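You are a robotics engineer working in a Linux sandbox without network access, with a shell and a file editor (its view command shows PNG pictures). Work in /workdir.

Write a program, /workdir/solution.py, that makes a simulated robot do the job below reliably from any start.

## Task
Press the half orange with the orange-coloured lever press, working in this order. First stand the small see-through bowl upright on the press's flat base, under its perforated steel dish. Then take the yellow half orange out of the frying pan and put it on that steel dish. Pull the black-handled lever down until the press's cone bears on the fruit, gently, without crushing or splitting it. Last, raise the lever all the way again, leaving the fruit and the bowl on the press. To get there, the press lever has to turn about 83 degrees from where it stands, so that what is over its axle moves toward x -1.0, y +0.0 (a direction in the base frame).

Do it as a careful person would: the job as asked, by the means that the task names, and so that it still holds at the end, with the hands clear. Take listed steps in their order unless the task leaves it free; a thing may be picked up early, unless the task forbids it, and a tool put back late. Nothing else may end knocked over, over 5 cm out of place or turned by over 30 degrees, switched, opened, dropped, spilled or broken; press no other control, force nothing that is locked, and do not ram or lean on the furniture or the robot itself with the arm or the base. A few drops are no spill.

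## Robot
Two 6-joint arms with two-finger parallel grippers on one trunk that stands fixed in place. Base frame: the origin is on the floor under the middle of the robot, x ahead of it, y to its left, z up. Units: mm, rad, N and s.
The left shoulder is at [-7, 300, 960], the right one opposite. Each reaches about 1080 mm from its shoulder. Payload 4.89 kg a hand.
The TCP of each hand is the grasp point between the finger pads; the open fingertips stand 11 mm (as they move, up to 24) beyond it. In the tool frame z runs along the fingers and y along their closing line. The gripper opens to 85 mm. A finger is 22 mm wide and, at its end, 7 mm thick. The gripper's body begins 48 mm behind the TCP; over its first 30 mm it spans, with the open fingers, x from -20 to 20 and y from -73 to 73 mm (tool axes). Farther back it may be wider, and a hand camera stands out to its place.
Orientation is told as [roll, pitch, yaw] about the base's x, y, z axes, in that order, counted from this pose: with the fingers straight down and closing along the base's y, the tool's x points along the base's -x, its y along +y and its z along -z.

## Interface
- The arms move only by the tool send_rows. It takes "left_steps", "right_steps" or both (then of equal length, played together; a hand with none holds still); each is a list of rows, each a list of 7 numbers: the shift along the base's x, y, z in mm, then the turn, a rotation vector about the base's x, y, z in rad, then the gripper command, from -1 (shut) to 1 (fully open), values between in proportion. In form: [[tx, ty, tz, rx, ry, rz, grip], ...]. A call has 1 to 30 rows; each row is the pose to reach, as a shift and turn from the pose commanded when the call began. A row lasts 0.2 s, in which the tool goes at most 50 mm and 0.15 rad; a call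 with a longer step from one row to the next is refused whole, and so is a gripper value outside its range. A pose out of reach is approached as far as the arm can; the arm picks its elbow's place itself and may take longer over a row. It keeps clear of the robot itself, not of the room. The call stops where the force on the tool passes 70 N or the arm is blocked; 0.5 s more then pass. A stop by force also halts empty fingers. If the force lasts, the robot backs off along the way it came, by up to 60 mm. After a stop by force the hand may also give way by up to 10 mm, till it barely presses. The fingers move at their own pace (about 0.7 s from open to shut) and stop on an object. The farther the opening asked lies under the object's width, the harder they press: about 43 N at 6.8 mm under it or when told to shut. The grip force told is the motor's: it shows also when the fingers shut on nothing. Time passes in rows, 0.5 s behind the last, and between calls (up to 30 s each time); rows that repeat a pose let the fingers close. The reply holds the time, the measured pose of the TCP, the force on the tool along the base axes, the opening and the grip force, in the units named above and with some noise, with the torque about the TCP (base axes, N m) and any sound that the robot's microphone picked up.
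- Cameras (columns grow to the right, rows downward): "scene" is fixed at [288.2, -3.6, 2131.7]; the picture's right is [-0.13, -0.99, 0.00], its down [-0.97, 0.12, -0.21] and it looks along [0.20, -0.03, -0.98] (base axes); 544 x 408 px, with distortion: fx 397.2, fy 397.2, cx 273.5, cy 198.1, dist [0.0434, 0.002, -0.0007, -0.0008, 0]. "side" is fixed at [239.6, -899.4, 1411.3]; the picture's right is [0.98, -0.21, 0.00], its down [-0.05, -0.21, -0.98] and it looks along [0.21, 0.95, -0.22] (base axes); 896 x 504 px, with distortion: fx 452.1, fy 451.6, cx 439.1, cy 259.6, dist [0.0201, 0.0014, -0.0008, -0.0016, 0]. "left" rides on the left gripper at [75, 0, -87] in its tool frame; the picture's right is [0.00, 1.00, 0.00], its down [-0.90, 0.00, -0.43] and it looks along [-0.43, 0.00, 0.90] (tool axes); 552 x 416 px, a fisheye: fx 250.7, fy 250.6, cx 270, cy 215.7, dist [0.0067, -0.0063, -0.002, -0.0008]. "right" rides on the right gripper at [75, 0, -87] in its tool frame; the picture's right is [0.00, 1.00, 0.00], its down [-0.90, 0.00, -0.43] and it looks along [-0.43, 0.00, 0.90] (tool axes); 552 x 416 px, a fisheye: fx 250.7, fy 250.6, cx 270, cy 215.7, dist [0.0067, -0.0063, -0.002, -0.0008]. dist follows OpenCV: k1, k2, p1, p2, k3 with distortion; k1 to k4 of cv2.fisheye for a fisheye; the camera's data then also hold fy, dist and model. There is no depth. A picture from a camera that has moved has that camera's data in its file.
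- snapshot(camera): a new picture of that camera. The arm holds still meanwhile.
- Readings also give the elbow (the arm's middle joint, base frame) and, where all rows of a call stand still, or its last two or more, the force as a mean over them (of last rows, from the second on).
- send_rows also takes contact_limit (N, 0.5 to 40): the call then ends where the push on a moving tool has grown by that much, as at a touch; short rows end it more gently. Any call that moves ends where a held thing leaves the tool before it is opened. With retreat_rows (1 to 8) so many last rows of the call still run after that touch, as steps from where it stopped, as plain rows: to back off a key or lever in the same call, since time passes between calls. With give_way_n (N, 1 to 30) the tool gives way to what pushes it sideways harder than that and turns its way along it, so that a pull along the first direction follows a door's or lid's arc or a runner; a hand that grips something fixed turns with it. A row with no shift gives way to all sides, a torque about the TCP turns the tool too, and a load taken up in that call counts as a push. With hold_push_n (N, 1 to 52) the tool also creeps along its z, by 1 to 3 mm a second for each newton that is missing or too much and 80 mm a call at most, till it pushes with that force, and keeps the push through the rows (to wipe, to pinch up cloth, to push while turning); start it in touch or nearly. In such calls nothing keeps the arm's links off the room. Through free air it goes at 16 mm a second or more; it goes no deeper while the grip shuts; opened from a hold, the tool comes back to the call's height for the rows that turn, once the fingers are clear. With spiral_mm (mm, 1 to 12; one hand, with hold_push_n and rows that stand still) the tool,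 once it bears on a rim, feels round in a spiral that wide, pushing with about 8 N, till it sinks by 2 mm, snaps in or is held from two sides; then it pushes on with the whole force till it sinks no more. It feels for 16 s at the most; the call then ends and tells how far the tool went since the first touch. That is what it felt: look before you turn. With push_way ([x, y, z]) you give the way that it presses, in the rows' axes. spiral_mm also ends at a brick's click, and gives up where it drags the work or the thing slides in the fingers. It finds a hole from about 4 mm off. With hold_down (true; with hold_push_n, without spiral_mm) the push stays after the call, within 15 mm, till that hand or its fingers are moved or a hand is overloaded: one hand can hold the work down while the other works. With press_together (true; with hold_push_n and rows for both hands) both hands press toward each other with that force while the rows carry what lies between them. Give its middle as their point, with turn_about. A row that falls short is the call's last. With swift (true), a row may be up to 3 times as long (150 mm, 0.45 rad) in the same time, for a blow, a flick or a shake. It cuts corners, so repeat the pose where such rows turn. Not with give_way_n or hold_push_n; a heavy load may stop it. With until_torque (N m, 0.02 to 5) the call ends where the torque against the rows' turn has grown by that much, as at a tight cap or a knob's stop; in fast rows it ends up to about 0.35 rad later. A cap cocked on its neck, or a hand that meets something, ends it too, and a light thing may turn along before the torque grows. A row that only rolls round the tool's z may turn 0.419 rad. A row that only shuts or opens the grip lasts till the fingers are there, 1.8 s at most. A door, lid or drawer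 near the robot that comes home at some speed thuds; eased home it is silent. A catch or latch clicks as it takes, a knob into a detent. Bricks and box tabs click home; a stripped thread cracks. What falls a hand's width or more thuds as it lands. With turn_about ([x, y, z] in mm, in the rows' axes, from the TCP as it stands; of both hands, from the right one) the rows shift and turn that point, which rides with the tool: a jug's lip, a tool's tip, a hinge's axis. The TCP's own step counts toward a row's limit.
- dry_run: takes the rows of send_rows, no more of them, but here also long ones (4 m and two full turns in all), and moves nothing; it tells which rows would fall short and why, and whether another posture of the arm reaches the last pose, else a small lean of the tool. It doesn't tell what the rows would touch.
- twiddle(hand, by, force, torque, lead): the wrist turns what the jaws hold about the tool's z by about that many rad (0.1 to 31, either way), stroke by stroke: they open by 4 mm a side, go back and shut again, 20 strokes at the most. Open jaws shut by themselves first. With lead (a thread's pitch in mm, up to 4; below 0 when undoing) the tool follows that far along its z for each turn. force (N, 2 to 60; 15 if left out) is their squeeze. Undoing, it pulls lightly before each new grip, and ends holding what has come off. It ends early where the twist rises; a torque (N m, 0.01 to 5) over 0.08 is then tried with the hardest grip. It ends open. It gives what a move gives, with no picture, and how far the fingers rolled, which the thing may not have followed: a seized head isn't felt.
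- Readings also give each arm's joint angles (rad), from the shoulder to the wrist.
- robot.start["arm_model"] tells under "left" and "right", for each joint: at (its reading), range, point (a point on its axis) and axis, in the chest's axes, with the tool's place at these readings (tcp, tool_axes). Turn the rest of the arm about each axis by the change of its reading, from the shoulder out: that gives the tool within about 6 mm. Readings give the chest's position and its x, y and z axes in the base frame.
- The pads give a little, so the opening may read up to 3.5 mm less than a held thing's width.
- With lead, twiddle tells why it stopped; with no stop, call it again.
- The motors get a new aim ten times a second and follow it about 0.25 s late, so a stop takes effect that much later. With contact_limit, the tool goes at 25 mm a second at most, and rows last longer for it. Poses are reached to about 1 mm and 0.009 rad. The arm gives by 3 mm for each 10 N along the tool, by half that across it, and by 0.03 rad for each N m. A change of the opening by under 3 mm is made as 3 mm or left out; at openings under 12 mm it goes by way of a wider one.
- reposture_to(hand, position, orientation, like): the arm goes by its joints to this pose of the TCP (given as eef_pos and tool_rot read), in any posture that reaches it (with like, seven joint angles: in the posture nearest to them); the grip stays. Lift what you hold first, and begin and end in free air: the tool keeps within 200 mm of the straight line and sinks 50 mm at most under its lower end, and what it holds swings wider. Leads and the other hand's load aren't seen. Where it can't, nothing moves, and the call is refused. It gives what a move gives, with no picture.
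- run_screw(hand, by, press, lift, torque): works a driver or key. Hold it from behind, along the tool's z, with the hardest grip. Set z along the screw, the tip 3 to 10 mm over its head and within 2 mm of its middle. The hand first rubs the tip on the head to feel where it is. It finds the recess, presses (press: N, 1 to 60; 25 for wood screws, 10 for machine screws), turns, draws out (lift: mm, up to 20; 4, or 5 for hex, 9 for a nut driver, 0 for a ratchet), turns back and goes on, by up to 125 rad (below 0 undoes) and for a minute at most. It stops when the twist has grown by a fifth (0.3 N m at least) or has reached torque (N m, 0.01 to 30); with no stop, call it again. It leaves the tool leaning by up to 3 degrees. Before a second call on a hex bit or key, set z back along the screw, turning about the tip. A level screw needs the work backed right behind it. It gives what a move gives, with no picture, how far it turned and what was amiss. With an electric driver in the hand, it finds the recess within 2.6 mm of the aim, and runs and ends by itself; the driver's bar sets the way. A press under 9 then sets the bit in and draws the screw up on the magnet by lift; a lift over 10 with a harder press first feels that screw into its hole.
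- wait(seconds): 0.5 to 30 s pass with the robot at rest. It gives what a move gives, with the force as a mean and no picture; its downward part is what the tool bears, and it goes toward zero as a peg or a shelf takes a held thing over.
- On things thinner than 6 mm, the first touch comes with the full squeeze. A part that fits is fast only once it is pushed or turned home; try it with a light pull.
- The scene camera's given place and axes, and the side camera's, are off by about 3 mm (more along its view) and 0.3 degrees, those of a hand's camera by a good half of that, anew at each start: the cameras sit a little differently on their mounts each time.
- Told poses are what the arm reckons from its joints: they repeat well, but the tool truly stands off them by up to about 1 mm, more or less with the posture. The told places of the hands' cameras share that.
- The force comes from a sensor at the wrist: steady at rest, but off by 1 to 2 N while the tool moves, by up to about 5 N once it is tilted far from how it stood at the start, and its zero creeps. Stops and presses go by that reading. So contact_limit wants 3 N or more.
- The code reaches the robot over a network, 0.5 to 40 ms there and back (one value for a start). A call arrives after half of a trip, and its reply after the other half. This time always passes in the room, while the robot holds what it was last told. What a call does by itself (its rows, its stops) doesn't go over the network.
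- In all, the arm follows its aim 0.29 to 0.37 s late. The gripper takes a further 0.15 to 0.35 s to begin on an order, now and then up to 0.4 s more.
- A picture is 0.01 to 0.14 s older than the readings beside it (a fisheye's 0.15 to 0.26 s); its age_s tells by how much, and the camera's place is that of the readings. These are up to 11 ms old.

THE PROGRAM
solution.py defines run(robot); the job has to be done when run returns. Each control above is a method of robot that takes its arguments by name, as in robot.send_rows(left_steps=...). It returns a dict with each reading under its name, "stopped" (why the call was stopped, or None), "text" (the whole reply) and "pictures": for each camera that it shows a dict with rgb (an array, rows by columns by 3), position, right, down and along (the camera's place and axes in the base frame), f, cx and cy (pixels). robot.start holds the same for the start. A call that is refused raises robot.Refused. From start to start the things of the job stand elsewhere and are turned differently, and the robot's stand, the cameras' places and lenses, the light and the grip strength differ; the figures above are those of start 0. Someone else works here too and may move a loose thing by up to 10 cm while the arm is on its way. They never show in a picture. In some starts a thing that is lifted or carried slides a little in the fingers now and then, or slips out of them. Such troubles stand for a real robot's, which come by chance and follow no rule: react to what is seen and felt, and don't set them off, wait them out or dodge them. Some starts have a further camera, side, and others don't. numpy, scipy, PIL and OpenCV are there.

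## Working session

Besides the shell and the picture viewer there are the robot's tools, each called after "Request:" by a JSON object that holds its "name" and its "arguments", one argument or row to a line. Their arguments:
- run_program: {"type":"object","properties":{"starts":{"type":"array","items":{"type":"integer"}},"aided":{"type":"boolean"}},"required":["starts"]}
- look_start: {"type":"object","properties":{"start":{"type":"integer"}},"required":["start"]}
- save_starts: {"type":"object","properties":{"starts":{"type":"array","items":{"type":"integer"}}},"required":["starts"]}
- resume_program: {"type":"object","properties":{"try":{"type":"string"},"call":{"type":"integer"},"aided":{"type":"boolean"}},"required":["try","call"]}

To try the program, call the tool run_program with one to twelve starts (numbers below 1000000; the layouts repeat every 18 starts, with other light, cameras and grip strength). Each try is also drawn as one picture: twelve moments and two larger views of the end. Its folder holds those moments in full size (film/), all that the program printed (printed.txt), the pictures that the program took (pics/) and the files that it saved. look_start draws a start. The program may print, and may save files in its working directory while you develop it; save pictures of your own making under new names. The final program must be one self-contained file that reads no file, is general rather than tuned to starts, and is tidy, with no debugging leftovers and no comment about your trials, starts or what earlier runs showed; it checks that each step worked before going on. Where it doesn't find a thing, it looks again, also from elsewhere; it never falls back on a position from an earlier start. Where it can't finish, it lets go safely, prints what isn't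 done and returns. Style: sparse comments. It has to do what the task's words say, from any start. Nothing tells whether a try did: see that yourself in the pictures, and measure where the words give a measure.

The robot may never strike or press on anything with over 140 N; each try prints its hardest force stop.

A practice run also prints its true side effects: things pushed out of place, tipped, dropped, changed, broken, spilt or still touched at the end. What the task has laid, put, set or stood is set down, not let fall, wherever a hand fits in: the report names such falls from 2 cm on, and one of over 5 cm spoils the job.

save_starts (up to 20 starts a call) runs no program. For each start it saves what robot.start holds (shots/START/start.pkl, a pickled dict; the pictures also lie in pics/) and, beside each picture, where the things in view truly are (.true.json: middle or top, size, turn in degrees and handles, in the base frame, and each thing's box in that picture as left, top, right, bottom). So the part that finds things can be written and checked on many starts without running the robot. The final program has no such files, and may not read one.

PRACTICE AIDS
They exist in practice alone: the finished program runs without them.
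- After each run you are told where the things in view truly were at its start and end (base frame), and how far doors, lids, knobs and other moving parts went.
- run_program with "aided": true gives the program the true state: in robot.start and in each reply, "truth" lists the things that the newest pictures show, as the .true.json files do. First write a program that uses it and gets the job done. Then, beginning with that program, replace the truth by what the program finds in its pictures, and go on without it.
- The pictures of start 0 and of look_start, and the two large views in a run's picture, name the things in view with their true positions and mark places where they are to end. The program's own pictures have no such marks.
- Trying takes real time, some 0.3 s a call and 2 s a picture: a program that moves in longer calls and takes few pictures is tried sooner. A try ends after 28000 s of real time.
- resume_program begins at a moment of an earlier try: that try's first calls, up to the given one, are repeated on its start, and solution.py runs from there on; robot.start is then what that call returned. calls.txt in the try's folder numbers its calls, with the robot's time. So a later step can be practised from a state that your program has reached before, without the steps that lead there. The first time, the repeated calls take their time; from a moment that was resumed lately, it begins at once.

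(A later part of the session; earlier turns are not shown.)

Request:
{"name": "run_program", "arguments": {
  "starts": [0,13],
  "aided": true
}}

```text
start 0: the program ran to its end; ended at 268 s after 125 calls; force stops 0; side effects: none; picture: runs/019_start0/film.png
truly, at the start (base frame, mm): clear bowl middle [787.0, -49.0, 883.0], turned 98.0 degrees; press foot top [535.0, -160.0, 874.0], turned -90.0 degrees; orange half middle [650.0, 115.0, 1005.0], turned 0.0 degrees; press dish top [540.0, -160.0, 1032.0], turned -90.0 degrees; press lever middle [627.0, -160.0, 1221.0], turned to 95.0 degrees (shut 0.0, open 95.0); ginger root middle [663.0, -289.0, 1574.0], turned 60.0 degrees; steel plate middle [700.0, -300.0, 1570.0], turned 0.0 degrees; yellow-rimmed sieve middle [700.0, -334.0, 1610.0], turned -90.0 degrees
truly, at the end (base frame, mm): clear bowl middle [787.0, -49.0, 883.0], turned 98.0 degrees; press foot top [535.0, -160.0, 874.0], turned -90.0 degrees; orange half middle [717.0, 84.0, 1005.0], turned 2.0 degrees; press dish top [540.0, -160.0, 1032.0], turned -90.0 degrees; press lever middle [627.0, -160.0, 1221.0], turned to 95.0 degrees (shut 0.0, open 95.0); frying pan middle [610.0, 156.0, 1016.0], turned 143.0 degrees; citrus press middle [555.0, -160.0, 976.0], turned -90.0 degrees; right stove knob middle [475.0, 155.0, 911.0], turned to 0.0 degrees (shut 0.0, open 160.0); salt bowl lid middle [822.0, -195.0, 939.0], turned 0.0 degrees; salt bowl middle [822.0, -195.0, 891.0], turned 0.0 degrees
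truly, parts that move: press lever turns from 0 (shut) to 95 (open) degrees: 95 at the start, 95 to 95 on the way, 95 at the end; right stove knob turns from 0 (shut) to 160 (open) degrees: 0 at the start, 0 to 0 on the way, 0 at the end

start 13: the program ran to its end; ended at 277 s after 136 calls; force stops 0; side effects: none; picture: runs/019_start13/film.png
truly, at the start (base frame, mm): clear bowl middle [855.0, -72.0, 883.0], turned 0.0 degrees; press foot top [585.0, -160.0, 874.0], turned -90.0 degrees; orange half middle [700.0, 115.0, 1005.0], turned 0.0 degrees; press dish top [590.0, -160.0, 1032.0], turned -90.0 degrees; press lever middle [677.0, -160.0, 1221.0], turned to 95.0 degrees (shut 0.0, open 95.0); ginger root middle [713.0, -289.0, 1574.0], turned 60.0 degrees
truly, at the end (base frame, mm): clear bowl middle [855.0, -72.0, 883.0], turned 0.0 degrees; press foot top [585.0, -160.0, 874.0], turned -90.0 degrees; orange half middle [768.0, 77.0, 1005.0], turned -5.0 degrees; press dish top [590.0, -160.0, 1032.0], turned -90.0 degrees; press lever middle [677.0, -160.0, 1221.0], turned to 95.0 degrees (shut 0.0, open 95.0); frying pan middle [666.0, 156.0, 1016.0], turned 143.0 degrees; citrus press middle [605.0, -160.0, 976.0], turned -90.0 degrees; right stove knob middle [525.0, 155.0, 911.0], turned to 0.0 degrees (shut 0.0, open 160.0); salt bowl lid middle [872.0, -195.0, 939.0], turned 0.0 degrees; salt bowl middle [872.0, -195.0, 891.0], turned 0.0 degrees
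truly, parts that move: press lever turns from 0 (shut) to 95 (open) degrees: 95 at the start, 95 to 95 on the way, 95 at the end; right stove knob turns from 0 (shut) to 160 (open) degrees: 0 at the start, 0 to 0 on the way, 0 at the end; big red cooker switch turns from 0 (shut) to 22 (open) degrees: 0 at the start, 0 to 0 on the way, 0 at the end
```

```bash
cd /workdir && grep -hE "STATE|held thing" runs/019_start*/log.txt | cut -c1-140
```

```text
STATE =====
STATE deep True tilt 29 tool [-1.1 -0.2 -6.5] pan [ 55.3 318.3] F [0.3 0.8 2.3] 9.7
STATE up tilt 1 tool [-0.6 -0.1 -7. ] pan [ 55.3 318.3] F [ 0.3  0.  -1.4] 9.9
STATE =====
STATE deep True tilt 30 tool [ 0.2 -0.5 -6.5] pan [ 58.3 319.3] F [0.6 0.8 2.8] 10.4
STATE up tilt 0 tool [-0.2  0.4 -6.2] pan [ 58.3 319.3] F [ 0.1  0.2 -0.5] 10.2
STATE =====
STATE deep False tilt 0 tool [18.1 -0.7 -1.3] pan [ 63.3 316.3] F [0.7 0.8 1.1] 0.0
STATE not taken tilt 0 tool [32.6 21.4 42.5] pan [ 63.3 316.3] F [-0.   0.2  0.3] 0.1
STATE =====
STATE deep True tilt 31 tool [ 0.6 -0.  -7.1] pan [ 68.3 317.3] F [0.7 0.6 2.2] 10.5
STATE up tilt 1 tool [ 0.2  0.  -7.6] pan [ 68.3 317.3] F [ 0.2  0.  -1.2] 10.8
STATE =====
STATE deep False tilt 0 tool [18.9 -0.2 -1.7] pan [ 69.3 315.3] F [0.7 0.9 0.9] 0.1
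STATE =====
STATE deep True tilt 32 tool [-1.8 -0.4 -8. ] pan [ 55.2 319.4] F [-1.5 -0.1  1.5] 9.0
STATE up tilt 0 tool [-0.5 -0.7 -8.2] pan [ 55.2 319.4] F [ 0.1  0.6 -1.4] 7.8
STATE =====
STATE deep False tilt 0 tool [20.  -0.4 -2.6] pan [ 59.2 321.4] F [-0.1 -0.1  0.3] 0.0
STATE =====
STATE deep False tilt 0 tool [16.8 -0.4 -0.8] pan [ 65.2 321.4] F [-0.6  0.2 -0.1] 0.1
STATE =====
STATE deep True tilt 32 tool [-0.6 -0.5 -8.6] pan [ 68.2 319.4] F [-1.3  0.1  1.6] 8.7
STATE =====
STATE deep True tilt 31 tool [-4.  -1.2 -5.3] pan [ 71.2 319.4] F [-0.9  1.1  1. ] 9.9
STATE up tilt 1 tool [-3.6 -0.9 -5.3] pan [ 71.2 319.4] F [-1.1  0.1 -1.3] 9.8
STATE =====
STATE deep False tilt 0 tool [14.8 -0.6 -0.5] pan [ 76.2 315.4] F [-0.3  0.5 -0. ] 0.0
```

```bash
cd /workdir && ls && cat mk.sh && wc src/*.py && cat src/a_core.py
```

```text
dev
mk.sh
pics
pics.py
rep.py
runs
sheet.py
shots
solution.py
src
start0
summ.py
v
#!/bin/bash
# mk.sh [dev parts...]  builds solution.py from src/ plus optional dev parts
cd /workdir; cat src/?_*.py > solution.py; for p in "$@"; do cat dev/$p.py >> solution.py; done
  404  2192 17407 src/a_core.py
   83   510  4095 src/b_view.py
  179  1228  9021 src/c_see.py
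  444  2179 19780 src/d_job.py
 1110  6109 50303 total
"""Presses a half orange: bowl under the dish, fruit on the dish, lever down and up again.

Lengths are in mm. Work is done in the press frame: origin on the counter under the
middle of the dish, x toward the press's column, z up. A pose is (position, axes).
"""
import contextlib
import itertools

import cv2
import numpy as np
from scipy import ndimage, optimize
from scipy.spatial.transform import Rotation

X, Y, Z = np.eye(3)
FINGERS_DOWN = np.diag([-1.0, 1.0, -1.0])
HAND_CAMERA = np.array([75.0, 0.0, -87.0])
TURN_MM = 200.0  # path length that counts as much as one radian

BASE_MIDDLE, BASE_HALF, BASE_TOP = np.array([13.5, 0.0, 8.3]), np.array([99.0, 73.5, 3.3]), 14.0
DISH_TOP, DISH_RADIUS = 172.0, 51.0
PIVOT = np.array([75.0, 0.0, 218.0])
LEVER_UP, LEVER_GRIP = np.radians(97.9), 230.0
BOWL_RADIUS, BOWL_FOOT, BOWL_HEIGHT = 61.0, 41.0, 47.0
BOWL_BODY = ((58.3, 7.0), (53.0, 30.0), (39.5, 46.0))  # radius and depth under the rim
FRUIT_RADIUS = 34.0
STOVE_TOP, PAN_FLOOR, PAN_RIM, PAN_RADIUS = 84.0, 129.0, 170.0, 111.0
POT_RADIUS, POT_LID = 59.0, 67.0


class Unfinished(Exception):
    pass


# ---------------------------------------------------------------- geometry

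def norm(v):
    return np.linalg.norm(v, axis=-1)


def unit(v):
    return v / norm(v)[..., None]


def heading(angle):
    angle = np.asarray(angle, float)
    return np.stack([np.cos(angle), np.sin(angle), np.zeros_like(angle)], -1)


def ring(count):
    return heading(np.linspace(0, 2 * np.pi, count, endpoint=False))


def turn(vector):
    vector = np.asarray(vector, float)
    return Rotation.from_rotvec(vector.reshape(-1, 3)).as_matrix().reshape(vector.shape + (3,))


def turn_between(a, b):
    change = b @ np.swapaxes(a, -1, -2)
    return Rotation.from_matrix(change.reshape(-1, 3, 3)).as_rotvec().reshape(change.shape[:-1])


def axes_from(z, x):
    z = unit(z)
    x = unit(x - z * np.sum(x * z, -1, keepdims=True))
    return np.stack([x, np.cross(z, x), z], -1)


def backed(pose, distance):
    return pose[0] - distance * pose[1][..., 2], pose[1]


def raised(pose, height):
    return pose[0] + height * Z, pose[1]


def stack(poses):
    return np.array([p for p, _ in poses]), np.array([r for _, r in poses])


def pick(poses, index):
    return poses[0][index], poses[1][index]


def leg_lengths(path):
    p, r = path
    return np.hypot(norm(np.diff(p, axis=0)), TURN_MM * norm(turn_between(r[:-1], r[1:])))


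def resample(path, step, pace=1.0):
    """Poses along a path, ends included, at most step * pace apart."""
    p, r = path
    along = np.r_[0, np.cumsum(leg_lengths(path) / pace + 1e-6)]
    at = np.interp(np.linspace(0, along[-1], int(along[-1] / step) + 2), along, np.arange(len(p)))
    i = np.minimum(at.astype(int), len(p) - 2)
    part = (at - i)[:, None]
    return p[i] + part * (p[i + 1] - p[i]), turn(part * turn_between(r[i], r[i + 1])) @ r[i]


class Frame:
    def __init__(self, origin=(0.0, 0.0, 0.0), yaw=0.0):
        self.origin, self.yaw, self.axes = np.array(origin, float), yaw, turn(yaw * Z)

    def to_base(self, points):
        return points @ self.axes.T + self.origin

    def from_base(self, points):
        return (points - self.origin) @ self.axes


def lever_line(angle):
    return np.array([-np.cos(angle), 0.0, np.sin(angle)])


# ---------------------------------------------------------------- clearance

def box(low, high):
    middle, half = np.float32([np.add(high, low), np.subtract(high, low)])[..., None] / 2

    def distance(points):
        q = np.abs(points - middle) - half
        return np.sqrt((np.maximum(q, 0) ** 2).sum(0)) + np.minimum(q.max(0), 0)
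    return distance


def rod(a, b, radius):
    a, span = np.float32([a, np.subtract(b, a)])[..., None]

    def distance(points):
        q = points - a
        q = q - span * np.clip((q * span).sum(0) / ((span ** 2).sum() + 1e-6), 0, 1)
        return np.sqrt((q * q).sum(0)) - radius
    return distance


def cone(foot, r0, r1, height, hollow=False):
    """An upright truncated cone, or only its wall."""
    foot = np.float32(foot)[:, None]

    def distance(points):
        x, y, z = points - foot
        r = np.sqrt(x * x + y * y)
        t = np.clip(((r - r0) * (r1 - r0) + z * height) / ((r1 - r0) ** 2 + height ** 2), 0, 1)
        d = (r - r0 - t * (r1 - r0)) ** 2 + (z - t * height) ** 2
        if hollow:
            return np.sqrt(d) - 2
        d = np.minimum(d, np.maximum(r - r0, 0) ** 2 + z * z)
        d = np.sqrt(np.minimum(d, np.maximum(r - r1, 0) ** 2 + (z - height) ** 2))
        return np.where((z > 0) & (z < height) & (r < r0 + z * (r1 - r0) / height), -d, d)
    return distance


class Room:
    """The press, the kitchen's fixtures around it, and the loose things as last seen."""

    def __init__(self):
        self.solids = {
            "counter": [box((-130, -105, -900), (400, 2000, 0))],
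            "wall": [box((345, -2000, -900), (900, 2000, 2000))],
            "cupboards": [box((30, -2000, 680), (400, 2000, 2000))],
            "stove": [box((-66, 171, -10), (295, 900, STOVE_TOP)), box((-35, 550, 0), (265, 850, 290))],
            "base": [box((-86, -74, -10), (113, 74, BASE_TOP))],
            "column": [box((68, -17, 0), (100, 17, 231)), box((45, -12, 147), (70, 12, 170))],
            "dish": [cone((0, 0, 137), 9, DISH_RADIUS, 28), cone((0, 0, 164), 52, 52, 10),
                     rod((0, 0, 132), (0, 0, 145), 8)],
        }
        self.pan = None
        self.set_lever(LEVER_UP)

    def set_lever(self, angle):
        line, across = lever_line(angle), lever_line(angle - np.pi / 2)
        pad = PIVOT + 76 * line + 10 * across
        self.solids["lever"] = [rod(PIVOT, PIVOT + 272 * line, 14), rod(pad - 18 * line, pad + 18 * line, 14),
                                rod(pad - 18 * Y, pad + 18 * Y, 18)]

    def set_pan(self, rim):
        self.pan, floor = rim, rim - (PAN_RIM - PAN_FLOOR) * Z
        self.solids["pan"] = [cone(floor - 45 * Z, 95, 88, 45), cone(floor, 86, PAN_RADIUS, 41, hollow=True),
                              rod(rim + (-85, 70, -5), rim + (-205, 165, 10), 12)]

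    def set_pan_anywhere(self):
        self.solids["pan"] = [box((-66, 160, 0), (295, 600, PAN_RIM + 20))]

    def set_pot(self, lid):
        self.solids["pot"] = [cone(lid - POT_LID * Z, 52, POT_RADIUS + 1, POT_LID), cone(lid, POT_RADIUS, 12, 30)]

    def set_bowl(self, rim):
        self.solids["bowl"] = [cone(rim - 35 * Z, 53, BOWL_RADIUS + 1, 35, hollow=True),
                               cone(rim - BOWL_HEIGHT * Z, BOWL_FOOT, 53, 12)]

    def set_fruit(self, face):
        self.solids["fruit"] = [rod(face, face, FRUIT_RADIUS)]

    def distance(self, points, skip=()):
        flat = np.ascontiguousarray(np.float32(points).reshape(-1, 3).T)
        nearest = np.full(flat.shape[1], 1e3, np.float32)
        for name, parts in self.solids.items():
            for part in parts if name not in skip else ():
                np.minimum(nearest, part(flat), out=nearest)
        return nearest.reshape(points.shape[:-1])

    def in_sight(self, eye, points, skip=()):
        return self.distance(np.linspace(points, eye, 40)[2:], skip).min(0) > 2

    def floor(self, point):
        """The height of the top surface under a point."""
        x, y, z = point
        if self.pan is not None and norm((point - self.pan)[:2]) < PAN_RADIUS:
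            return PAN_FLOOR
        if np.hypot(x, y) < DISH_RADIUS and z > DISH_TOP:
            return DISH_TOP
        if (np.abs(point - BASE_MIDDLE) < BASE_HALF)[:2].all():
            return BASE_TOP
        return STOVE_TOP if x > -66 and y > 171 else 0


def fingertip(width):
    return 24 - 13 * (width / 85) ** 2.5


def hand_balls(width):
    """Balls (x, y, z, radius) in the tool frame that cover the gripper and its camera."""
    tip = fingertip(width)
    balls = [(0, 0, z, 39) for z in range(-125, -290, -20)]
    for side in (-1, 1):
        root = np.array([side * (width / 2 + 14), tip - 44])
        knuckle = np.array([side * (48 + 0.16 * width), 0.12 * width - 72])
        for x in (-7, 7):
            balls += [(x, side * (width / 2 + 4), tip - back, 4) for back in (4, 14, 24, 34)]
            balls += [(x, *link, 10) for link in np.linspace(root, knuckle, 4)]
        balls += [(0, 35 * side, -75, 20), (0, 12 * side, -66, 20), (86, 8 * side, -93, 14), (74, 8 * side, -101, 14),
                  (55, 5 * side, -112, 9), (-44, 8 * side, -87, 11), (-44, 8 * side, -106, 11)]
    return np.array(balls, float)


class Arm:
    """Closed-form posture of one arm, elbow up, from the robot's own arm model."""

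    def __init__(self, start, name):
        model, chest = start["arm_model"][name], np.array(start["chest position"])
        point, axis = np.array(model["point"]) + chest, np.array(model["axis"])
        self.shoulder, self.limits = point[0], np.array(model["range"])[[3, 4, 6]]
        self.fore_offset, self.offset = (point[4:6] - point[0]) @ axis[1]
        self.upper, self.fore = norm(np.cross(point[[3, 4]] - point[[1, 3]], axis[1]))
        self.wrist = abs((point[6] - point[5]) @ axis[5])
        self.tool = (np.array(model["tcp"]) + chest - point[5]) @ np.array(model["tool_axes"][2])

    def posture(self, p, r):
        """Balls that cover forearm and wrist, and margins (mm) to the limits of reach."""
        def dot(a, b):
            return np.sum(a * b, -1)
        z, side = r[..., 2], np.sign(self.offset)
        centre = p - self.tool * z
        reach = centre - self.shoulder
        radius = norm(reach[..., :2])
        swing = np.arctan2(reach[..., 1], reach[..., 0]) - np.arcsin(np.clip(self.offset / radius, -1, 1))
        ahead, across = heading(swing), heading(swing + np.pi / 2)
        link = unit(np.cross(z, across))
        bend = centre - self.wrist * link
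        out, up = dot(bend - self.shoulder, ahead), (bend - self.shoulder)[..., 2]
        span = np.hypot(out, up)
        a, b = self.upper, self.fore
        lean = np.arctan2(out, up) - np.arccos(np.clip((span ** 2 + a * a - b * b) / (2 * span * a), -1, 1))
        fold = np.arccos(np.clip((span ** 2 - a * a - b * b) / (2 * a * b), -1, 1))
        pitch = lean + fold - np.arctan2(-link[..., 2], dot(link, ahead))
        middle = self.limits[1].mean()
        pitch = (pitch - middle + np.pi) % (2 * np.pi) + middle - np.pi
        roll = np.arctan2(dot(link, r[..., 1]), -dot(link, r[..., 0]))
        angles = [self.limits[0, 1] - fold, self.limits[1, 1] - pitch, pitch - self.limits[1, 0],
                  self.limits[2, 1] - np.abs(roll), np.arccos(np.abs(dot(z, across)) * 0.9999) - 0.25]
        margins = np.stack([TURN_MM * angle for angle in angles] + [a + b - span - 5, radius - 170], -1)
        elbow = (self.shoulder + a * (ahead * np.sin(lean)[..., None] + Z * np.cos(lean)[..., None])
                 + self.fore_offset * across)
        inner = bend + (self.fore_offset - self.offset) * across
        links = [(elbow, inner), (inner - 22 * side * across, bend), (bend - 22 * link, centre)]
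        balls = [u + t * (v - u) for (u, v), count in zip(links, (8, 4, 4)) for t in np.linspace(0, 1, count)]
        return np.stack(balls, -2), np.repeat([50.0, 44.0, 43.0], (8, 4, 4)), margins


# ---------------------------------------------------------------- motion

class Hand:
    def __init__(self, cell, name):
        self.cell, self.name, self.side = cell, name, 1 if name == "left" else -1
        self.arm = Arm(cell.reading, name)
        self.opening = min(self.read("width"), 85.0)
        self.load, self.load_width = np.zeros((0, 4)), None

    @contextlib.contextmanager
    def carrying(self, name, balls, width=None):
        """Counts a thing as part of the hand and not of the room."""
        solid = self.cell.room.solids.pop(name)
        self.load, self.load_width = balls, width
        yield
        self.load, self.load_width = balls[:0], None
        self.cell.room.solids[name] = solid

    def read(self, key):
        return self.cell.reading[f"{self.name}_{key}"]

    @property
    def pose(self):
        frame = self.cell.frame
        axes = Rotation.from_euler("xyz", self.read("tool_rot")).as_matrix() @ FINGERS_DOWN
        return frame.from_base(np.array(self.read("eef_pos"))), frame.axes.T @ axes

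    @property
    def force(self):
        mean = self.cell.reading.get(f"{self.name}_mean force", self.read("contact_force"))
        return np.array(mean) @ self.cell.frame.axes

    def gaps(self, pose, width=None, skip=()):
        frame, (p, r) = self.cell.frame, pose
        balls = np.vstack([hand_balls(width or self.load_width or self.read("width")), self.load])
        links, radii, margins = self.arm.posture(frame.to_base(p), frame.axes @ r)
        points = np.concatenate([balls[:, :3] @ np.swapaxes(r, -1, -2) + p[..., None, :], frame.from_base(links)], -2)
        return self.cell.room.distance(points, skip) - np.r_[balls[:, 3], radii], margins

    def clearance(self, pose, width=None, skip=()):
        return np.concatenate(self.gaps(pose, width, skip), -1).min(-1)

    def relax(self, path, wish):
        """Bends a path away from obstacles and joint limits, keeping its ends."""
        p, r = path
        probes = np.vstack([np.zeros(6), 0.5 * np.eye(6)])[:, None]
        legs = np.hstack([np.diff(p, axis=0), TURN_MM * turn_between(r[:-1], r[1:])])

        def bent(change):
            return p[1:-1] + change[..., :3], turn(change[..., 3:] / TURN_MM) @ r[1:-1]

        def cost(flat):
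            change = flat.reshape(-1, 6)
            pose = bent(change + probes)
            depth = -np.concatenate(self.gaps(pose), -1) / 8
            costs = (np.exp(np.minimum(depth, 1)) * np.maximum(depth, 1)).sum(-1) + (wish(pose) if wish else 0)
            steps = legs + np.diff(np.pad(change, ((1, 1), (0, 0))), axis=0)
            slope = (costs[1:] - costs[0]).T / 0.5 - 0.006 * np.diff(steps, axis=0)
            return costs[0].sum() + 0.003 * np.sum(steps ** 2), slope.ravel()

        best = optimize.minimize(cost, np.zeros(6 * (len(p) - 2)), jac=True, method="L-BFGS-B",
                                 options={"maxfun": 90, "ftol": 1e-4})
        inner = bent(best.x.reshape(-1, 6))
        return np.vstack([p[:1], inner[0], p[-1:]]), np.vstack([r[:1], inner[1], r[-1:]])

    def plan(self, start, goal, via=(), wish=None):
        over = [raised(pose, max(300 - pose[0][2], 0)) for pose in (backed(start, 30), backed(goal, 30))]
        hub = np.array([-140.0, 150.0 * self.side, 340.0]), FINGERS_DOWN
        best, most = None, -7.0
        for detour in (via, over, [over[0], hub, over[1]]):
            path = resample(stack([start, *detour, goal]), 18)
            if len(path[0]) > 2 and (wish or self.clearance(path).min() < 45):
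                path = self.relax(path, wish)
            path = resample(path, 5)
            gap = self.clearance(path)
            slope = 0.6 * np.arange(len(gap)) - 2
            spare = np.min(gap - np.minimum(np.minimum(gap[0] + slope, gap[-1] + slope[::-1]), 9))
            if spare > most and gap[-1] > 0:
                best, most = path, spare
            if most >= 0:
                break
        return best

    def send(self, rows, **options):
        """Sends rows (shift and turn in the press frame); tells why they stopped, if they did."""
        rows = (np.reshape(rows, (-1, 2, 3)) @ self.cell.frame.axes.T).reshape(-1, 6)
        steps = [[*map(float, row), float(self.opening / 42.5 - 1)] for row in rows]
        self.cell.reading = self.cell.robot.send_rows(**{f"{self.name}_steps": steps}, **options)
        return self.cell.reading["stopped"]

    def play(self, path, step, touch=None, pace=1.0):
        """Runs along a path that starts at the hand; True if it came to the end."""
        p, r = resample(path, step, pace)
        p, r = np.vstack([p, p[-1:]]), np.vstack([r, r[-1:]])
        options = {"contact_limit": touch} if touch else {}
        for first in range(0, len(p) - 2, 29):
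            last = first + 30 + (first + 31 == len(p))
            rows = np.hstack([p[first + 1:last] - p[first], turn_between(r[first], r[first + 1:last])])
            if self.send(rows, **options):
                return False
        return True

    def slide(self, goal, step=5.0, touch=None):
        return self.play(stack([self.pose, goal]), step, touch)

    def follow(self, path):
        """Runs along a planned path, feeling its way where it is narrow."""
        near = ndimage.minimum_filter1d(self.gaps(path)[0].min(-1), 7)[1:] < 25
        near = ndimage.binary_closing(np.pad(near, 8, "edge"), np.ones(9))[8:-8]
        cuts = [0, *(np.flatnonzero(np.diff(near)) + 1), len(near)]
        for first, last in zip(cuts, cuts[1:]):
            part = tuple(np.concatenate([[now], rest[first + 1:last + 1]]) for now, rest in zip(self.pose, path))
            if not self.play(part, *((10, 10) if near[first] else (14 if len(self.load) else 28,))):
                self.slide(pick(path, max(np.argmin(norm(path[0] - self.pose[0])) - 2, 0)))
                return False
        return norm(self.pose[0] - path[0][-1]) < 5

    def move(self, goal, via=(), wish=None):
        path = self.plan(self.pose, goal, via, wish)
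        return path is not None and self.follow(path)

    def grip(self, width):
        self.opening = float(np.clip(width, 0, 85))
        if self.send(np.zeros((3, 6))):
            self.send(np.zeros((3, 6)))
```

```bash
cd /workdir && cat src/d_job.py
```

```text
# ---------------------------------------------------------------- the job

BOWL_PLACE = np.array([-6.0, 0.0, BASE_TOP + BOWL_HEIGHT])
FRUIT_PLACE = np.array([0.0, 0.0, DISH_TOP])
WALL_LEAN = np.radians(15)  # lean of the fingers at which the pinched bowl hangs level
PROP_TILT = np.radians(30)  # tilt of the fruit when it leans on the pan's wall
FRUIT_PINCH, LEVER_PUSH = 10.0, 8.0  # N
REST = np.array([-120.0, 120.0, 330.0]), FINGERS_DOWN


def choices(*ranges):
    return np.array(list(itertools.product(*ranges)), float).T


def rim_grip(rim, azimuth, sway, side, lean):
    azimuth, sway, side, lean = np.broadcast_arrays(azimuth, sway, side, lean)
    sway, side, lean = sway[..., None], side[..., None], lean[..., None]
    out, along = heading(azimuth), heading(azimuth + np.pi / 2)
    down = -out * np.sin(lean) - Z * np.cos(lean)
    return rim + (BOWL_RADIUS - 1) * out - 4 * Z, axes_from(down * np.cos(sway) - along * np.sin(sway), side * along)


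def handle_grip(angle):
    line, across = lever_line(angle), lever_line(angle - np.pi / 2)
    z = unit(-Y - 0.18 * across - 0.47 * line)
    return PIVOT + LEVER_GRIP * line + 3 * z, axes_from(z, -line)


class Cell:
    def __init__(self, robot):
        self.robot, self.reading = robot, robot.start
        self.frame, self.room = Frame(), Room()
        self.hand, self.helper = Hand(self, "left"), Hand(self, "right")

    def snap(self, camera):
        return View(self.robot.snapshot(camera=camera)["pictures"][camera], self.frame)

    def look_at(self, target, size, distance, used, skip):
        """Takes a picture of a spot from a free place that is not near the used ones."""
        azimuth, rise, roll = choices(np.radians(range(0, 360, 30)), np.radians([30, 45, 60, 72, 84]),
                                      np.radians(range(0, 360, 45)))
        away = heading(azimuth) * np.cos(rise)[:, None] + Z * np.sin(rise)[:, None]
        eyes = target + distance * away
        axes = axes_from(-away, heading(roll)) @ turn(0.14 * Y)
        poses = eyes - axes @ HAND_CAMERA, axes
        sight = self.room.in_sight(eyes[::8, None], target + size * ring(12), skip).mean(-1).repeat(8)
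        p, r = self.hand.pose
        travel = norm(poses[0] - p) + TURN_MM * norm(turn_between(r, axes))
        gap = self.hand.clearance(poses)
        score = 100 * sight + 25 * rise + 0.5 * np.minimum(gap, 45) - 0.04 * travel - 1e3 * (gap < 18)
        for eye in used:
            score -= 60 * np.exp(-(norm(eyes - eye) / 110) ** 2)
        for index in np.argsort(-score)[:4]:
            if gap[index] >= 18 and self.hand.move(pick(poses, index)):
                break
        return self.snap("left")

    def search(self, name, notice, spots, size, distance):
        """Looks at one spot after another, each time from a new place, until the thing is noticed."""
        used = []
        for spot in spots:
            view = self.look_at(np.array(spot, float), size, distance, used, (name,))
            used.append(view.eye)
            if notice(view):
                return
        raise Unfinished(f"the {name} is not to be seen")


class Job(Cell):
    def __init__(self, robot):
        super().__init__(robot)
        self.bowl = self.fruit = self.dome = self.lever = None
        self.steps = {"stand the bowl under the dish": self.place_bowl,
                      "put the fruit on the dish": self.place_fruit,
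                      "press the fruit and raise the lever": self.press,
                      "leave bowl and fruit on the press": self.check}

    def find_press(self):
        pictures = [picture for name, picture in self.robot.start["pictures"].items() if name != "side"]
        for shift in ((0, 120, 0), (0, -180, 0), (-80, 120, 0), None):
            frame = spot_press(pictures)
            if frame is not None:
                frame, share = fit_press(pictures, frame)
                if share > 0.25:
                    self.frame = frame
                    return pictures
            if shift is None:
                raise Unfinished("the press is not to be seen")
            for hand in (self.hand, self.helper):
                hand.slide((hand.pose[0] + np.multiply(shift, (1, hand.side, 1)), hand.pose[1]), 20, touch=10)
            pictures = [self.snap(camera).picture for camera in ("scene", "left", "right")]

    def survey(self):
        pictures = self.find_press()
        self.room.set_pan_anywhere()
        self.helper.move((np.array([-40.0, -215.0, 215.0]), axes_from(Y, Z)),
                         via=[(np.array([-180.0, -200.0, 390.0]), FINGERS_DOWN)])
        pictures.append(self.snap("right").picture)
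        self.hand.move((np.array([0.0, 140.0, 340.0]), turn(-0.3 * Y) @ FINGERS_DOWN))
        pictures.append(self.snap("left").picture)
        self.frame, share = fit_press([picture for picture in pictures if picture.get("model") == "fisheye"], self.frame)
        if share < 0.3:
            raise Unfinished("the press could not be measured")
        views = [View(picture, self.frame) for picture in pictures]
        lid = see_pot(views)
        if lid is not None:
            self.room.set_pot(lid)
        if not self.notice_pan(views[-1]):
            self.search("pan", self.notice_pan, [(110, y, PAN_RIM) for y in (300, 250, 400)], PAN_RADIUS, 280)
        self.notice_bowl(views[-1])
        self.notice_fruit(views[-1])

    def notice_pan(self, view):
        rim = see_pan(view)
        if rim is not None:
            self.room.set_pan(rim)
        return rim is not None

    # ------------------------------------------------------------ bowl

    def notice_bowl(self, view):
        rim = see_bowl(view, self.room)
        if rim is not None:
            self.bowl = rim
            self.room.set_bowl(rim)
        return rim is not None

    def find_bowl(self):
        spots = [] if self.bowl is None else [self.bowl] * 2
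        spots += [(x, y, BOWL_HEIGHT) for x, y in ((220, 80), (0, 40), (120, 100), (220, 80), (-20, 0))]
        self.search("bowl", self.notice_bowl, spots, BOWL_RADIUS, 290)

    def bowl_placed(self):
        return norm(self.bowl - BOWL_PLACE) < 20 and self.bowl[2] > BOWL_PLACE[2] - 1

    def bowl_route(self, option):
        """A path for the bowl from just above where it stands to just before its place, and the grip there."""
        hand, (azimuth, sway, side, _) = self.hand, option
        p, r = rim_grip(self.bowl, azimuth, sway, side, WALL_LEAN)
        wall = np.vstack([(radius + 2) * ring(20) - (depth - 2) * Z for radius, depth in BOWL_BODY])
        rim, upright = (self.bowl - p) @ r, r[2]

        def level_and_low(pose):
            height = (pose[0] + pose[1] @ rim)[..., 2]
            return 12 * (1 - (pose[1] @ upright)[..., 2]) + 2e-5 * (height - 80) ** 2

        ends = np.radians(range(100, 231, 10))
        places = rim_grip(BOWL_PLACE + 6 * heading(ends), ends, sway, side, WALL_LEAN + 0.09)
        gap = hand.clearance(places, 8, ("base", "bowl"))
        end = np.argmax(gap - 4 * np.abs(ends - 2.8) - np.abs(ends - azimuth))
        place = pick(places, end)
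        outside = place[0] + 28 * heading(ends[end]) + 16 * Z, place[1]
        turns = np.radians([165, 150, 145]) if azimuth > 1.7 else (azimuth, azimuth, (azimuth + ends[end]) / 2)
        via = [rim_grip(np.array(spot), angle, sway, side, WALL_LEAN)
               for spot, angle in zip([(140, 95, 140), (50, 95, 120), (-30, 60, 85)], turns) if spot[0] < self.bowl[0] - 30]
        load = np.c_[(self.bowl + wall - p) @ r, np.full(len(wall), 3.0)]
        with hand.carrying("bowl", load, 8):
            path = hand.plan(raised(rim_grip(self.bowl, *option), 22), outside, via, level_and_low)
        return path and (path, place, load)

    def bowl_grips(self):
        options = choices(np.radians(range(-90, 270, 10)), np.radians(range(-20, 21, 5)), (1, -1), np.radians([11, 15]))
        grips = rim_grip(self.bowl, *options)
        gap = np.min([self.hand.clearance(backed(grips, back), 38, ("counter", "base", "bowl"))
                      for back in (0, 25, 50)], 0)
        azimuth, sway, side, lean = options
        score = np.minimum(gap, 28) - 20 * np.abs(sway + 0.1) - 25 * (WALL_LEAN - lean) + 3 * side - 5 * np.abs(azimuth - 2.8)
        score[gap < 4] = -np.inf
        for _ in range(5):
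            best = np.argmax(score)
            if score[best] == -np.inf:
                return
            yield options[:, best]
            score[(np.abs(azimuth - azimuth[best]) < 0.3) & (side == side[best])] = -np.inf

    def reach_bowl(self):
        """Hovers over the rim and looks once more; gives the grip and the route if the bowl is still there."""
        for ceiling, option in itertools.product((170, 400), self.bowl_grips()):
            route = self.bowl_route(option)
            if route and route[0][0][:, 2].max() < ceiling and self.hand.move(backed(rim_grip(self.bowl, *option), 50)):
                expected = self.bowl
                if self.notice_bowl(self.snap("left")) and norm(self.bowl - expected) < 8:
                    return rim_grip(self.bowl, *option), route
                break
        return None

    def take_bowl(self, grip):
        hand = self.hand
        if hand.play(stack([hand.pose, backed(grip, 35), grip]), 5, touch=4):
            hand.grip(0)
            if 3 < hand.read("width") < 16:
                return True
            hand.grip(38)
        hand.slide(backed(hand.pose, 45), touch=8)
        return False

    def carry_bowl(self, path, place, load):
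        hand = self.hand
        with hand.carrying("bowl", load):
            return (hand.slide(pick(path, 0), touch=8) and hand.follow(path)
                    and hand.slide(raised(place, 3), step=3, touch=5))

    def release_bowl(self):
        hand = self.hand
        if hand.read("width") > 3:
            hand.slide(raised(hand.pose, 35 - hand.pose[0][2]), step=2, touch=3.5)
        hand.grip(24)
        p, r = hand.pose
        out = unit(r[:, 1] * (1, 1, 0)) * -np.sign(r[2, 1])
        self.bowl = p - (BOWL_RADIUS - 1) * out + 4 * Z
        self.room.set_bowl(self.bowl)
        tipping = [turn(angle * np.cross(Z, out)) @ r for angle in (0.25, 0.4)]
        if not hand.move(backed((p + 22 * Z, tipping[1]), 45), via=[(p + 16 * Z + 2 * out, tipping[0])]):
            hand.slide(backed(hand.pose, 45), touch=6)
        self.bowl[2] = self.room.floor(self.bowl * (1, 1, 0)) + BOWL_HEIGHT

    def place_bowl(self):
        for _ in range(8):
            self.find_bowl()
            if self.bowl_placed():
                return
            self.hand.grip(38)
            reached = self.reach_bowl()
            if reached and self.take_bowl(reached[0]):
                self.carry_bowl(*reached[1])
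                self.release_bowl()
        raise Unfinished("the bowl could not be brought to its place")

    # ------------------------------------------------------------ fruit

    def notice_fruit(self, view):
        self.notice_pan(view)
        seen = see_fruit(view, self.room)
        if seen is not None:
            self.fruit, self.dome = seen
            self.room.set_fruit(self.fruit)
        return seen is not None

    def find_fruit(self):
        pan = self.room.pan - 30 * Z
        spots = [] if self.fruit is None else [self.fruit + 15 * Z] * 2
        spots += [pan, pan, (0, 60, 60), (220, 80, 20), (0, 240, STOVE_TOP), FRUIT_PLACE + 15 * Z]
        self.search("fruit", self.notice_fruit, spots, FRUIT_RADIUS, 230)

    def fruit_placed(self):
        return norm(self.fruit - FRUIT_PLACE) < 8 and self.dome[2] > 0.95

    def dome_grip(self, point, axis, width):
        """The freest grip along a dome's axis with the fingers closing along a level line."""
        grips = np.tile(point, (36, 1)), axes_from(np.tile(-axis, (36, 1)), ring(36))
        gap = np.min([self.hand.clearance(backed(grips, back), width, ("fruit",)) for back in (12, 30, 50)], 0)
        gap += np.minimum(self.hand.gaps(backed(grips, 40), width, ("fruit",))[0].min(-1), 30)
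        return pick(grips, np.argmax(gap - 3 * norm(turn_between(FINGERS_DOWN, grips[1])) - 200 * np.abs(grips[1][:, 2, 1])))

    def pinch(self):
        """Closes on the fruit firmly enough to lift it and too lightly to hurt it."""
        hand, width = self.hand, 2 * FRUIT_RADIUS - 6
        for _ in range(5):
            hand.grip(width)
            force = hand.read("gripper_force")
            if abs(force - FRUIT_PINCH) < 2.5:
                return True
            hand.grip(width + 7)
            width += (force - FRUIT_PINCH) / 3
            if width < 2 * FRUIT_RADIUS - 11:
                break
        return False

    def holds_fruit(self):
        return self.hand.read("gripper_force") > 2

    def take_fruit(self):
        hand, expected = self.hand, self.fruit
        hand.grip(85)
        grip = self.dome_grip(self.fruit + fingertip(76) * self.dome, self.dome, 85)
        if not (hand.move(backed(grip, 45)) and self.notice_fruit(self.snap("left"))) or norm(self.fruit - expected) > 10:
            return False
        grip = self.fruit + fingertip(76) * self.dome, axes_from(-self.dome, grip[1][:, 0])
        if hand.play(stack([hand.pose, backed(grip, 30), backed(grip, 20)]), 5, touch=4):
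            hand.grip(76)
            hand.slide(backed(grip, -8), step=1, touch=3)
            if (hand.pose[0] - grip[0]) @ self.dome < 8:
                hand.slide(backed(hand.pose, fingertip(64) - fingertip(76) - 1))
                if self.pinch():
                    return True
        hand.grip(85)
        hand.slide(backed(hand.pose, 45), touch=8)
        return False

    def deepen_grip(self):
        """Lying flat, the fruit is only caught by its edge: lean it on the pan's wall and reach further round it."""
        hand = self.hand
        p, r = hand.pose
        depth, out = fingertip(64) + 0.7, unit(-r[:, 0] * (1, 1, 0))
        face = p + depth * r[:, 2]
        middle = np.r_[self.room.pan[:2], face[2]]

        def leaning(spot, tilt):
            axes = turn(tilt * np.cross(out, Z)) @ r
            return spot + (FRUIT_RADIUS * np.sin(tilt) + 1) * Z - depth * axes[:, 2], axes

        path = [leaning(face + part * (middle + 66 * out - face), part * PROP_TILT) for part in np.linspace(0, 1, 5)]
        if not hand.play(stack([hand.pose, *path]), 6, touch=6):
            return False
        hand.slide(leaning(middle + 82 * out, PROP_TILT), step=2, touch=4)
        hand.slide(raised(hand.pose, -1.5))
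        hand.grip(72)
        hand.slide(backed(hand.pose, -8.5), step=1, touch=3)
        return self.pinch()

    def lift_fruit(self):
        p, r = self.hand.pose
        inward = -r[:, 2] * (1, 1, 0)
        level = p + 20 * Z + 90 * inward, axes_from(-Z, r[:, 0])
        return self.hand.play(stack([(p, r), (p + 6 * Z + 16 * inward, r), level]), 5, touch=6) and self.holds_fruit()

    def carry_fruit(self):
        hand = self.hand
        depth = fingertip(65) - 6
        place = self.dome_grip(FRUIT_PLACE + fingertip(65) * Z, Z, 72)
        over = raised(hand.pose, max(place[0][2] + 22 - hand.pose[0][2], 25))
        with hand.carrying("fruit", np.array([(*(26 * way[:2]), depth, 8) for way in ring(10)])):
            if not hand.move(raised(place, 14), [over], lambda pose: 12 * (1 + pose[1][..., 2, 2])):
                return False
        face = see_held_fruit(self.snap("left"), hand.pose[0] - depth * Z, Z)
        if face is not None:
            hand.slide((hand.pose[0] + np.clip(FRUIT_PLACE - face, -8, 8) * (1, 1, 0), place[1]))
        return True

    def release_fruit(self):
        hand = self.hand
        p, r = hand.pose
        self.fruit = np.r_[p[:2], self.room.floor(p)]
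        if self.holds_fruit():
            hand.slide(raised(hand.pose, self.fruit[2] + 6 - p[2]), step=1.5, touch=3)
        hand.grip(76)
        hand.slide(backed(hand.pose, 38), touch=8)
        self.room.set_fruit(self.fruit)

    def place_fruit(self):
        for _ in range(8):
            self.find_fruit()
            if self.fruit_placed():
                return
            if self.take_fruit():
                flat_in_pan = self.dome[2] > 0.99 and self.room.floor(self.fruit) == PAN_FLOOR
                if (not flat_in_pan or self.deepen_grip()) and self.lift_fruit():
                    self.carry_fruit()
                self.release_fruit()
        raise Unfinished("the fruit could not be brought to its place")

    # ------------------------------------------------------------ lever

    def find_lever(self):
        def notice(view):
            self.lever = see_lever(view)
            return self.lever is not None

        if not notice(self.snap("right")):
            self.search("lever", notice, [PIVOT + 120 * lever_line(angle) for angle in (1.5, 1.0, 0.4)], 40, 300)
        if abs(self.lever - LEVER_UP) < 0.05:
            self.lever = LEVER_UP
        self.room.set_lever(self.lever)

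    def swing(self, angle, step, touch):
        arc = np.linspace(self.lever, angle, int(abs(angle - self.lever) / 0.03) + 2)
        done = self.hand.play(stack([handle_grip(part) for part in arc]), step, touch)
        self.hand.grip(self.hand.opening)
        x, _, z = backed(self.hand.pose, 3)[0] - PIVOT
        self.lever = np.arctan2(z, -x)
        return done

    def take_lever(self):
        hand = self.hand
        self.find_lever()
        hand.grip(70)
        if not hand.move(backed(handle_grip(self.lever), 60)):
            return False
        if not hand.slide(handle_grip(self.lever), touch=5):
            hand.slide(backed(handle_grip(self.lever), 60), touch=8)
            return False
        hand.grip(34)
        return True

    def lower_lever(self):
        """Brings the cone down on the fruit and holds a light push on it."""
        hand = self.hand
        if not self.swing(np.radians(22), 10, 12):
            return False
        free = hand.force[2]
        self.swing(np.radians(4), 2, 4)
        for _ in range(14):
            push = hand.force[2] - free
            if push > LEVER_PUSH - 1:
                self.reading = self.robot.wait(seconds=2)
                return self.lever < np.radians(17)
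            self.swing(self.lever - min((LEVER_PUSH - push) / 2.5, 1.5) / LEVER_GRIP, 2, None)
        return False

    def raise_lever(self):
        self.swing(self.lever + 0.25, 3, None)
        self.swing(LEVER_UP - 0.06, 10, 12)
        self.swing(LEVER_UP + 0.06, 2, 4)
        self.hand.grip(70)
        self.hand.slide(backed(self.hand.pose, 70), touch=8)
        self.find_lever()

    def press(self):
        pressed = False
        for _ in range(4):
            if not pressed and not (self.notice_bowl(self.snap("right")) and self.bowl_placed()):
                self.place_bowl()
            if self.take_lever():
                pressed = pressed or self.lower_lever()
                self.raise_lever()
                if pressed and self.lever == LEVER_UP:
                    return
                if not pressed:
                    self.place_fruit()
        raise Unfinished("the lever is not all the way up" if pressed else "the cone did not come to bear on the fruit")

    def check(self):
        self.find_fruit()
        self.find_bowl()
        if norm(self.fruit - FRUIT_PLACE) > 15 or not self.bowl_placed():
            raise Unfinished("bowl or fruit has left its place")

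    def withdraw(self):
        if self.room.pan is not None:
            self.hand.move(REST)


def run(robot):
    job = Job(robot)
    try:
        job.survey()
        for name, step in list(job.steps.items()):
            step()
            del job.steps[name]
    except (Unfinished, robot.Refused) as trouble:
        print(f"Not done: {'; '.join(job.steps)} ({trouble})")
    job.withdraw()
```

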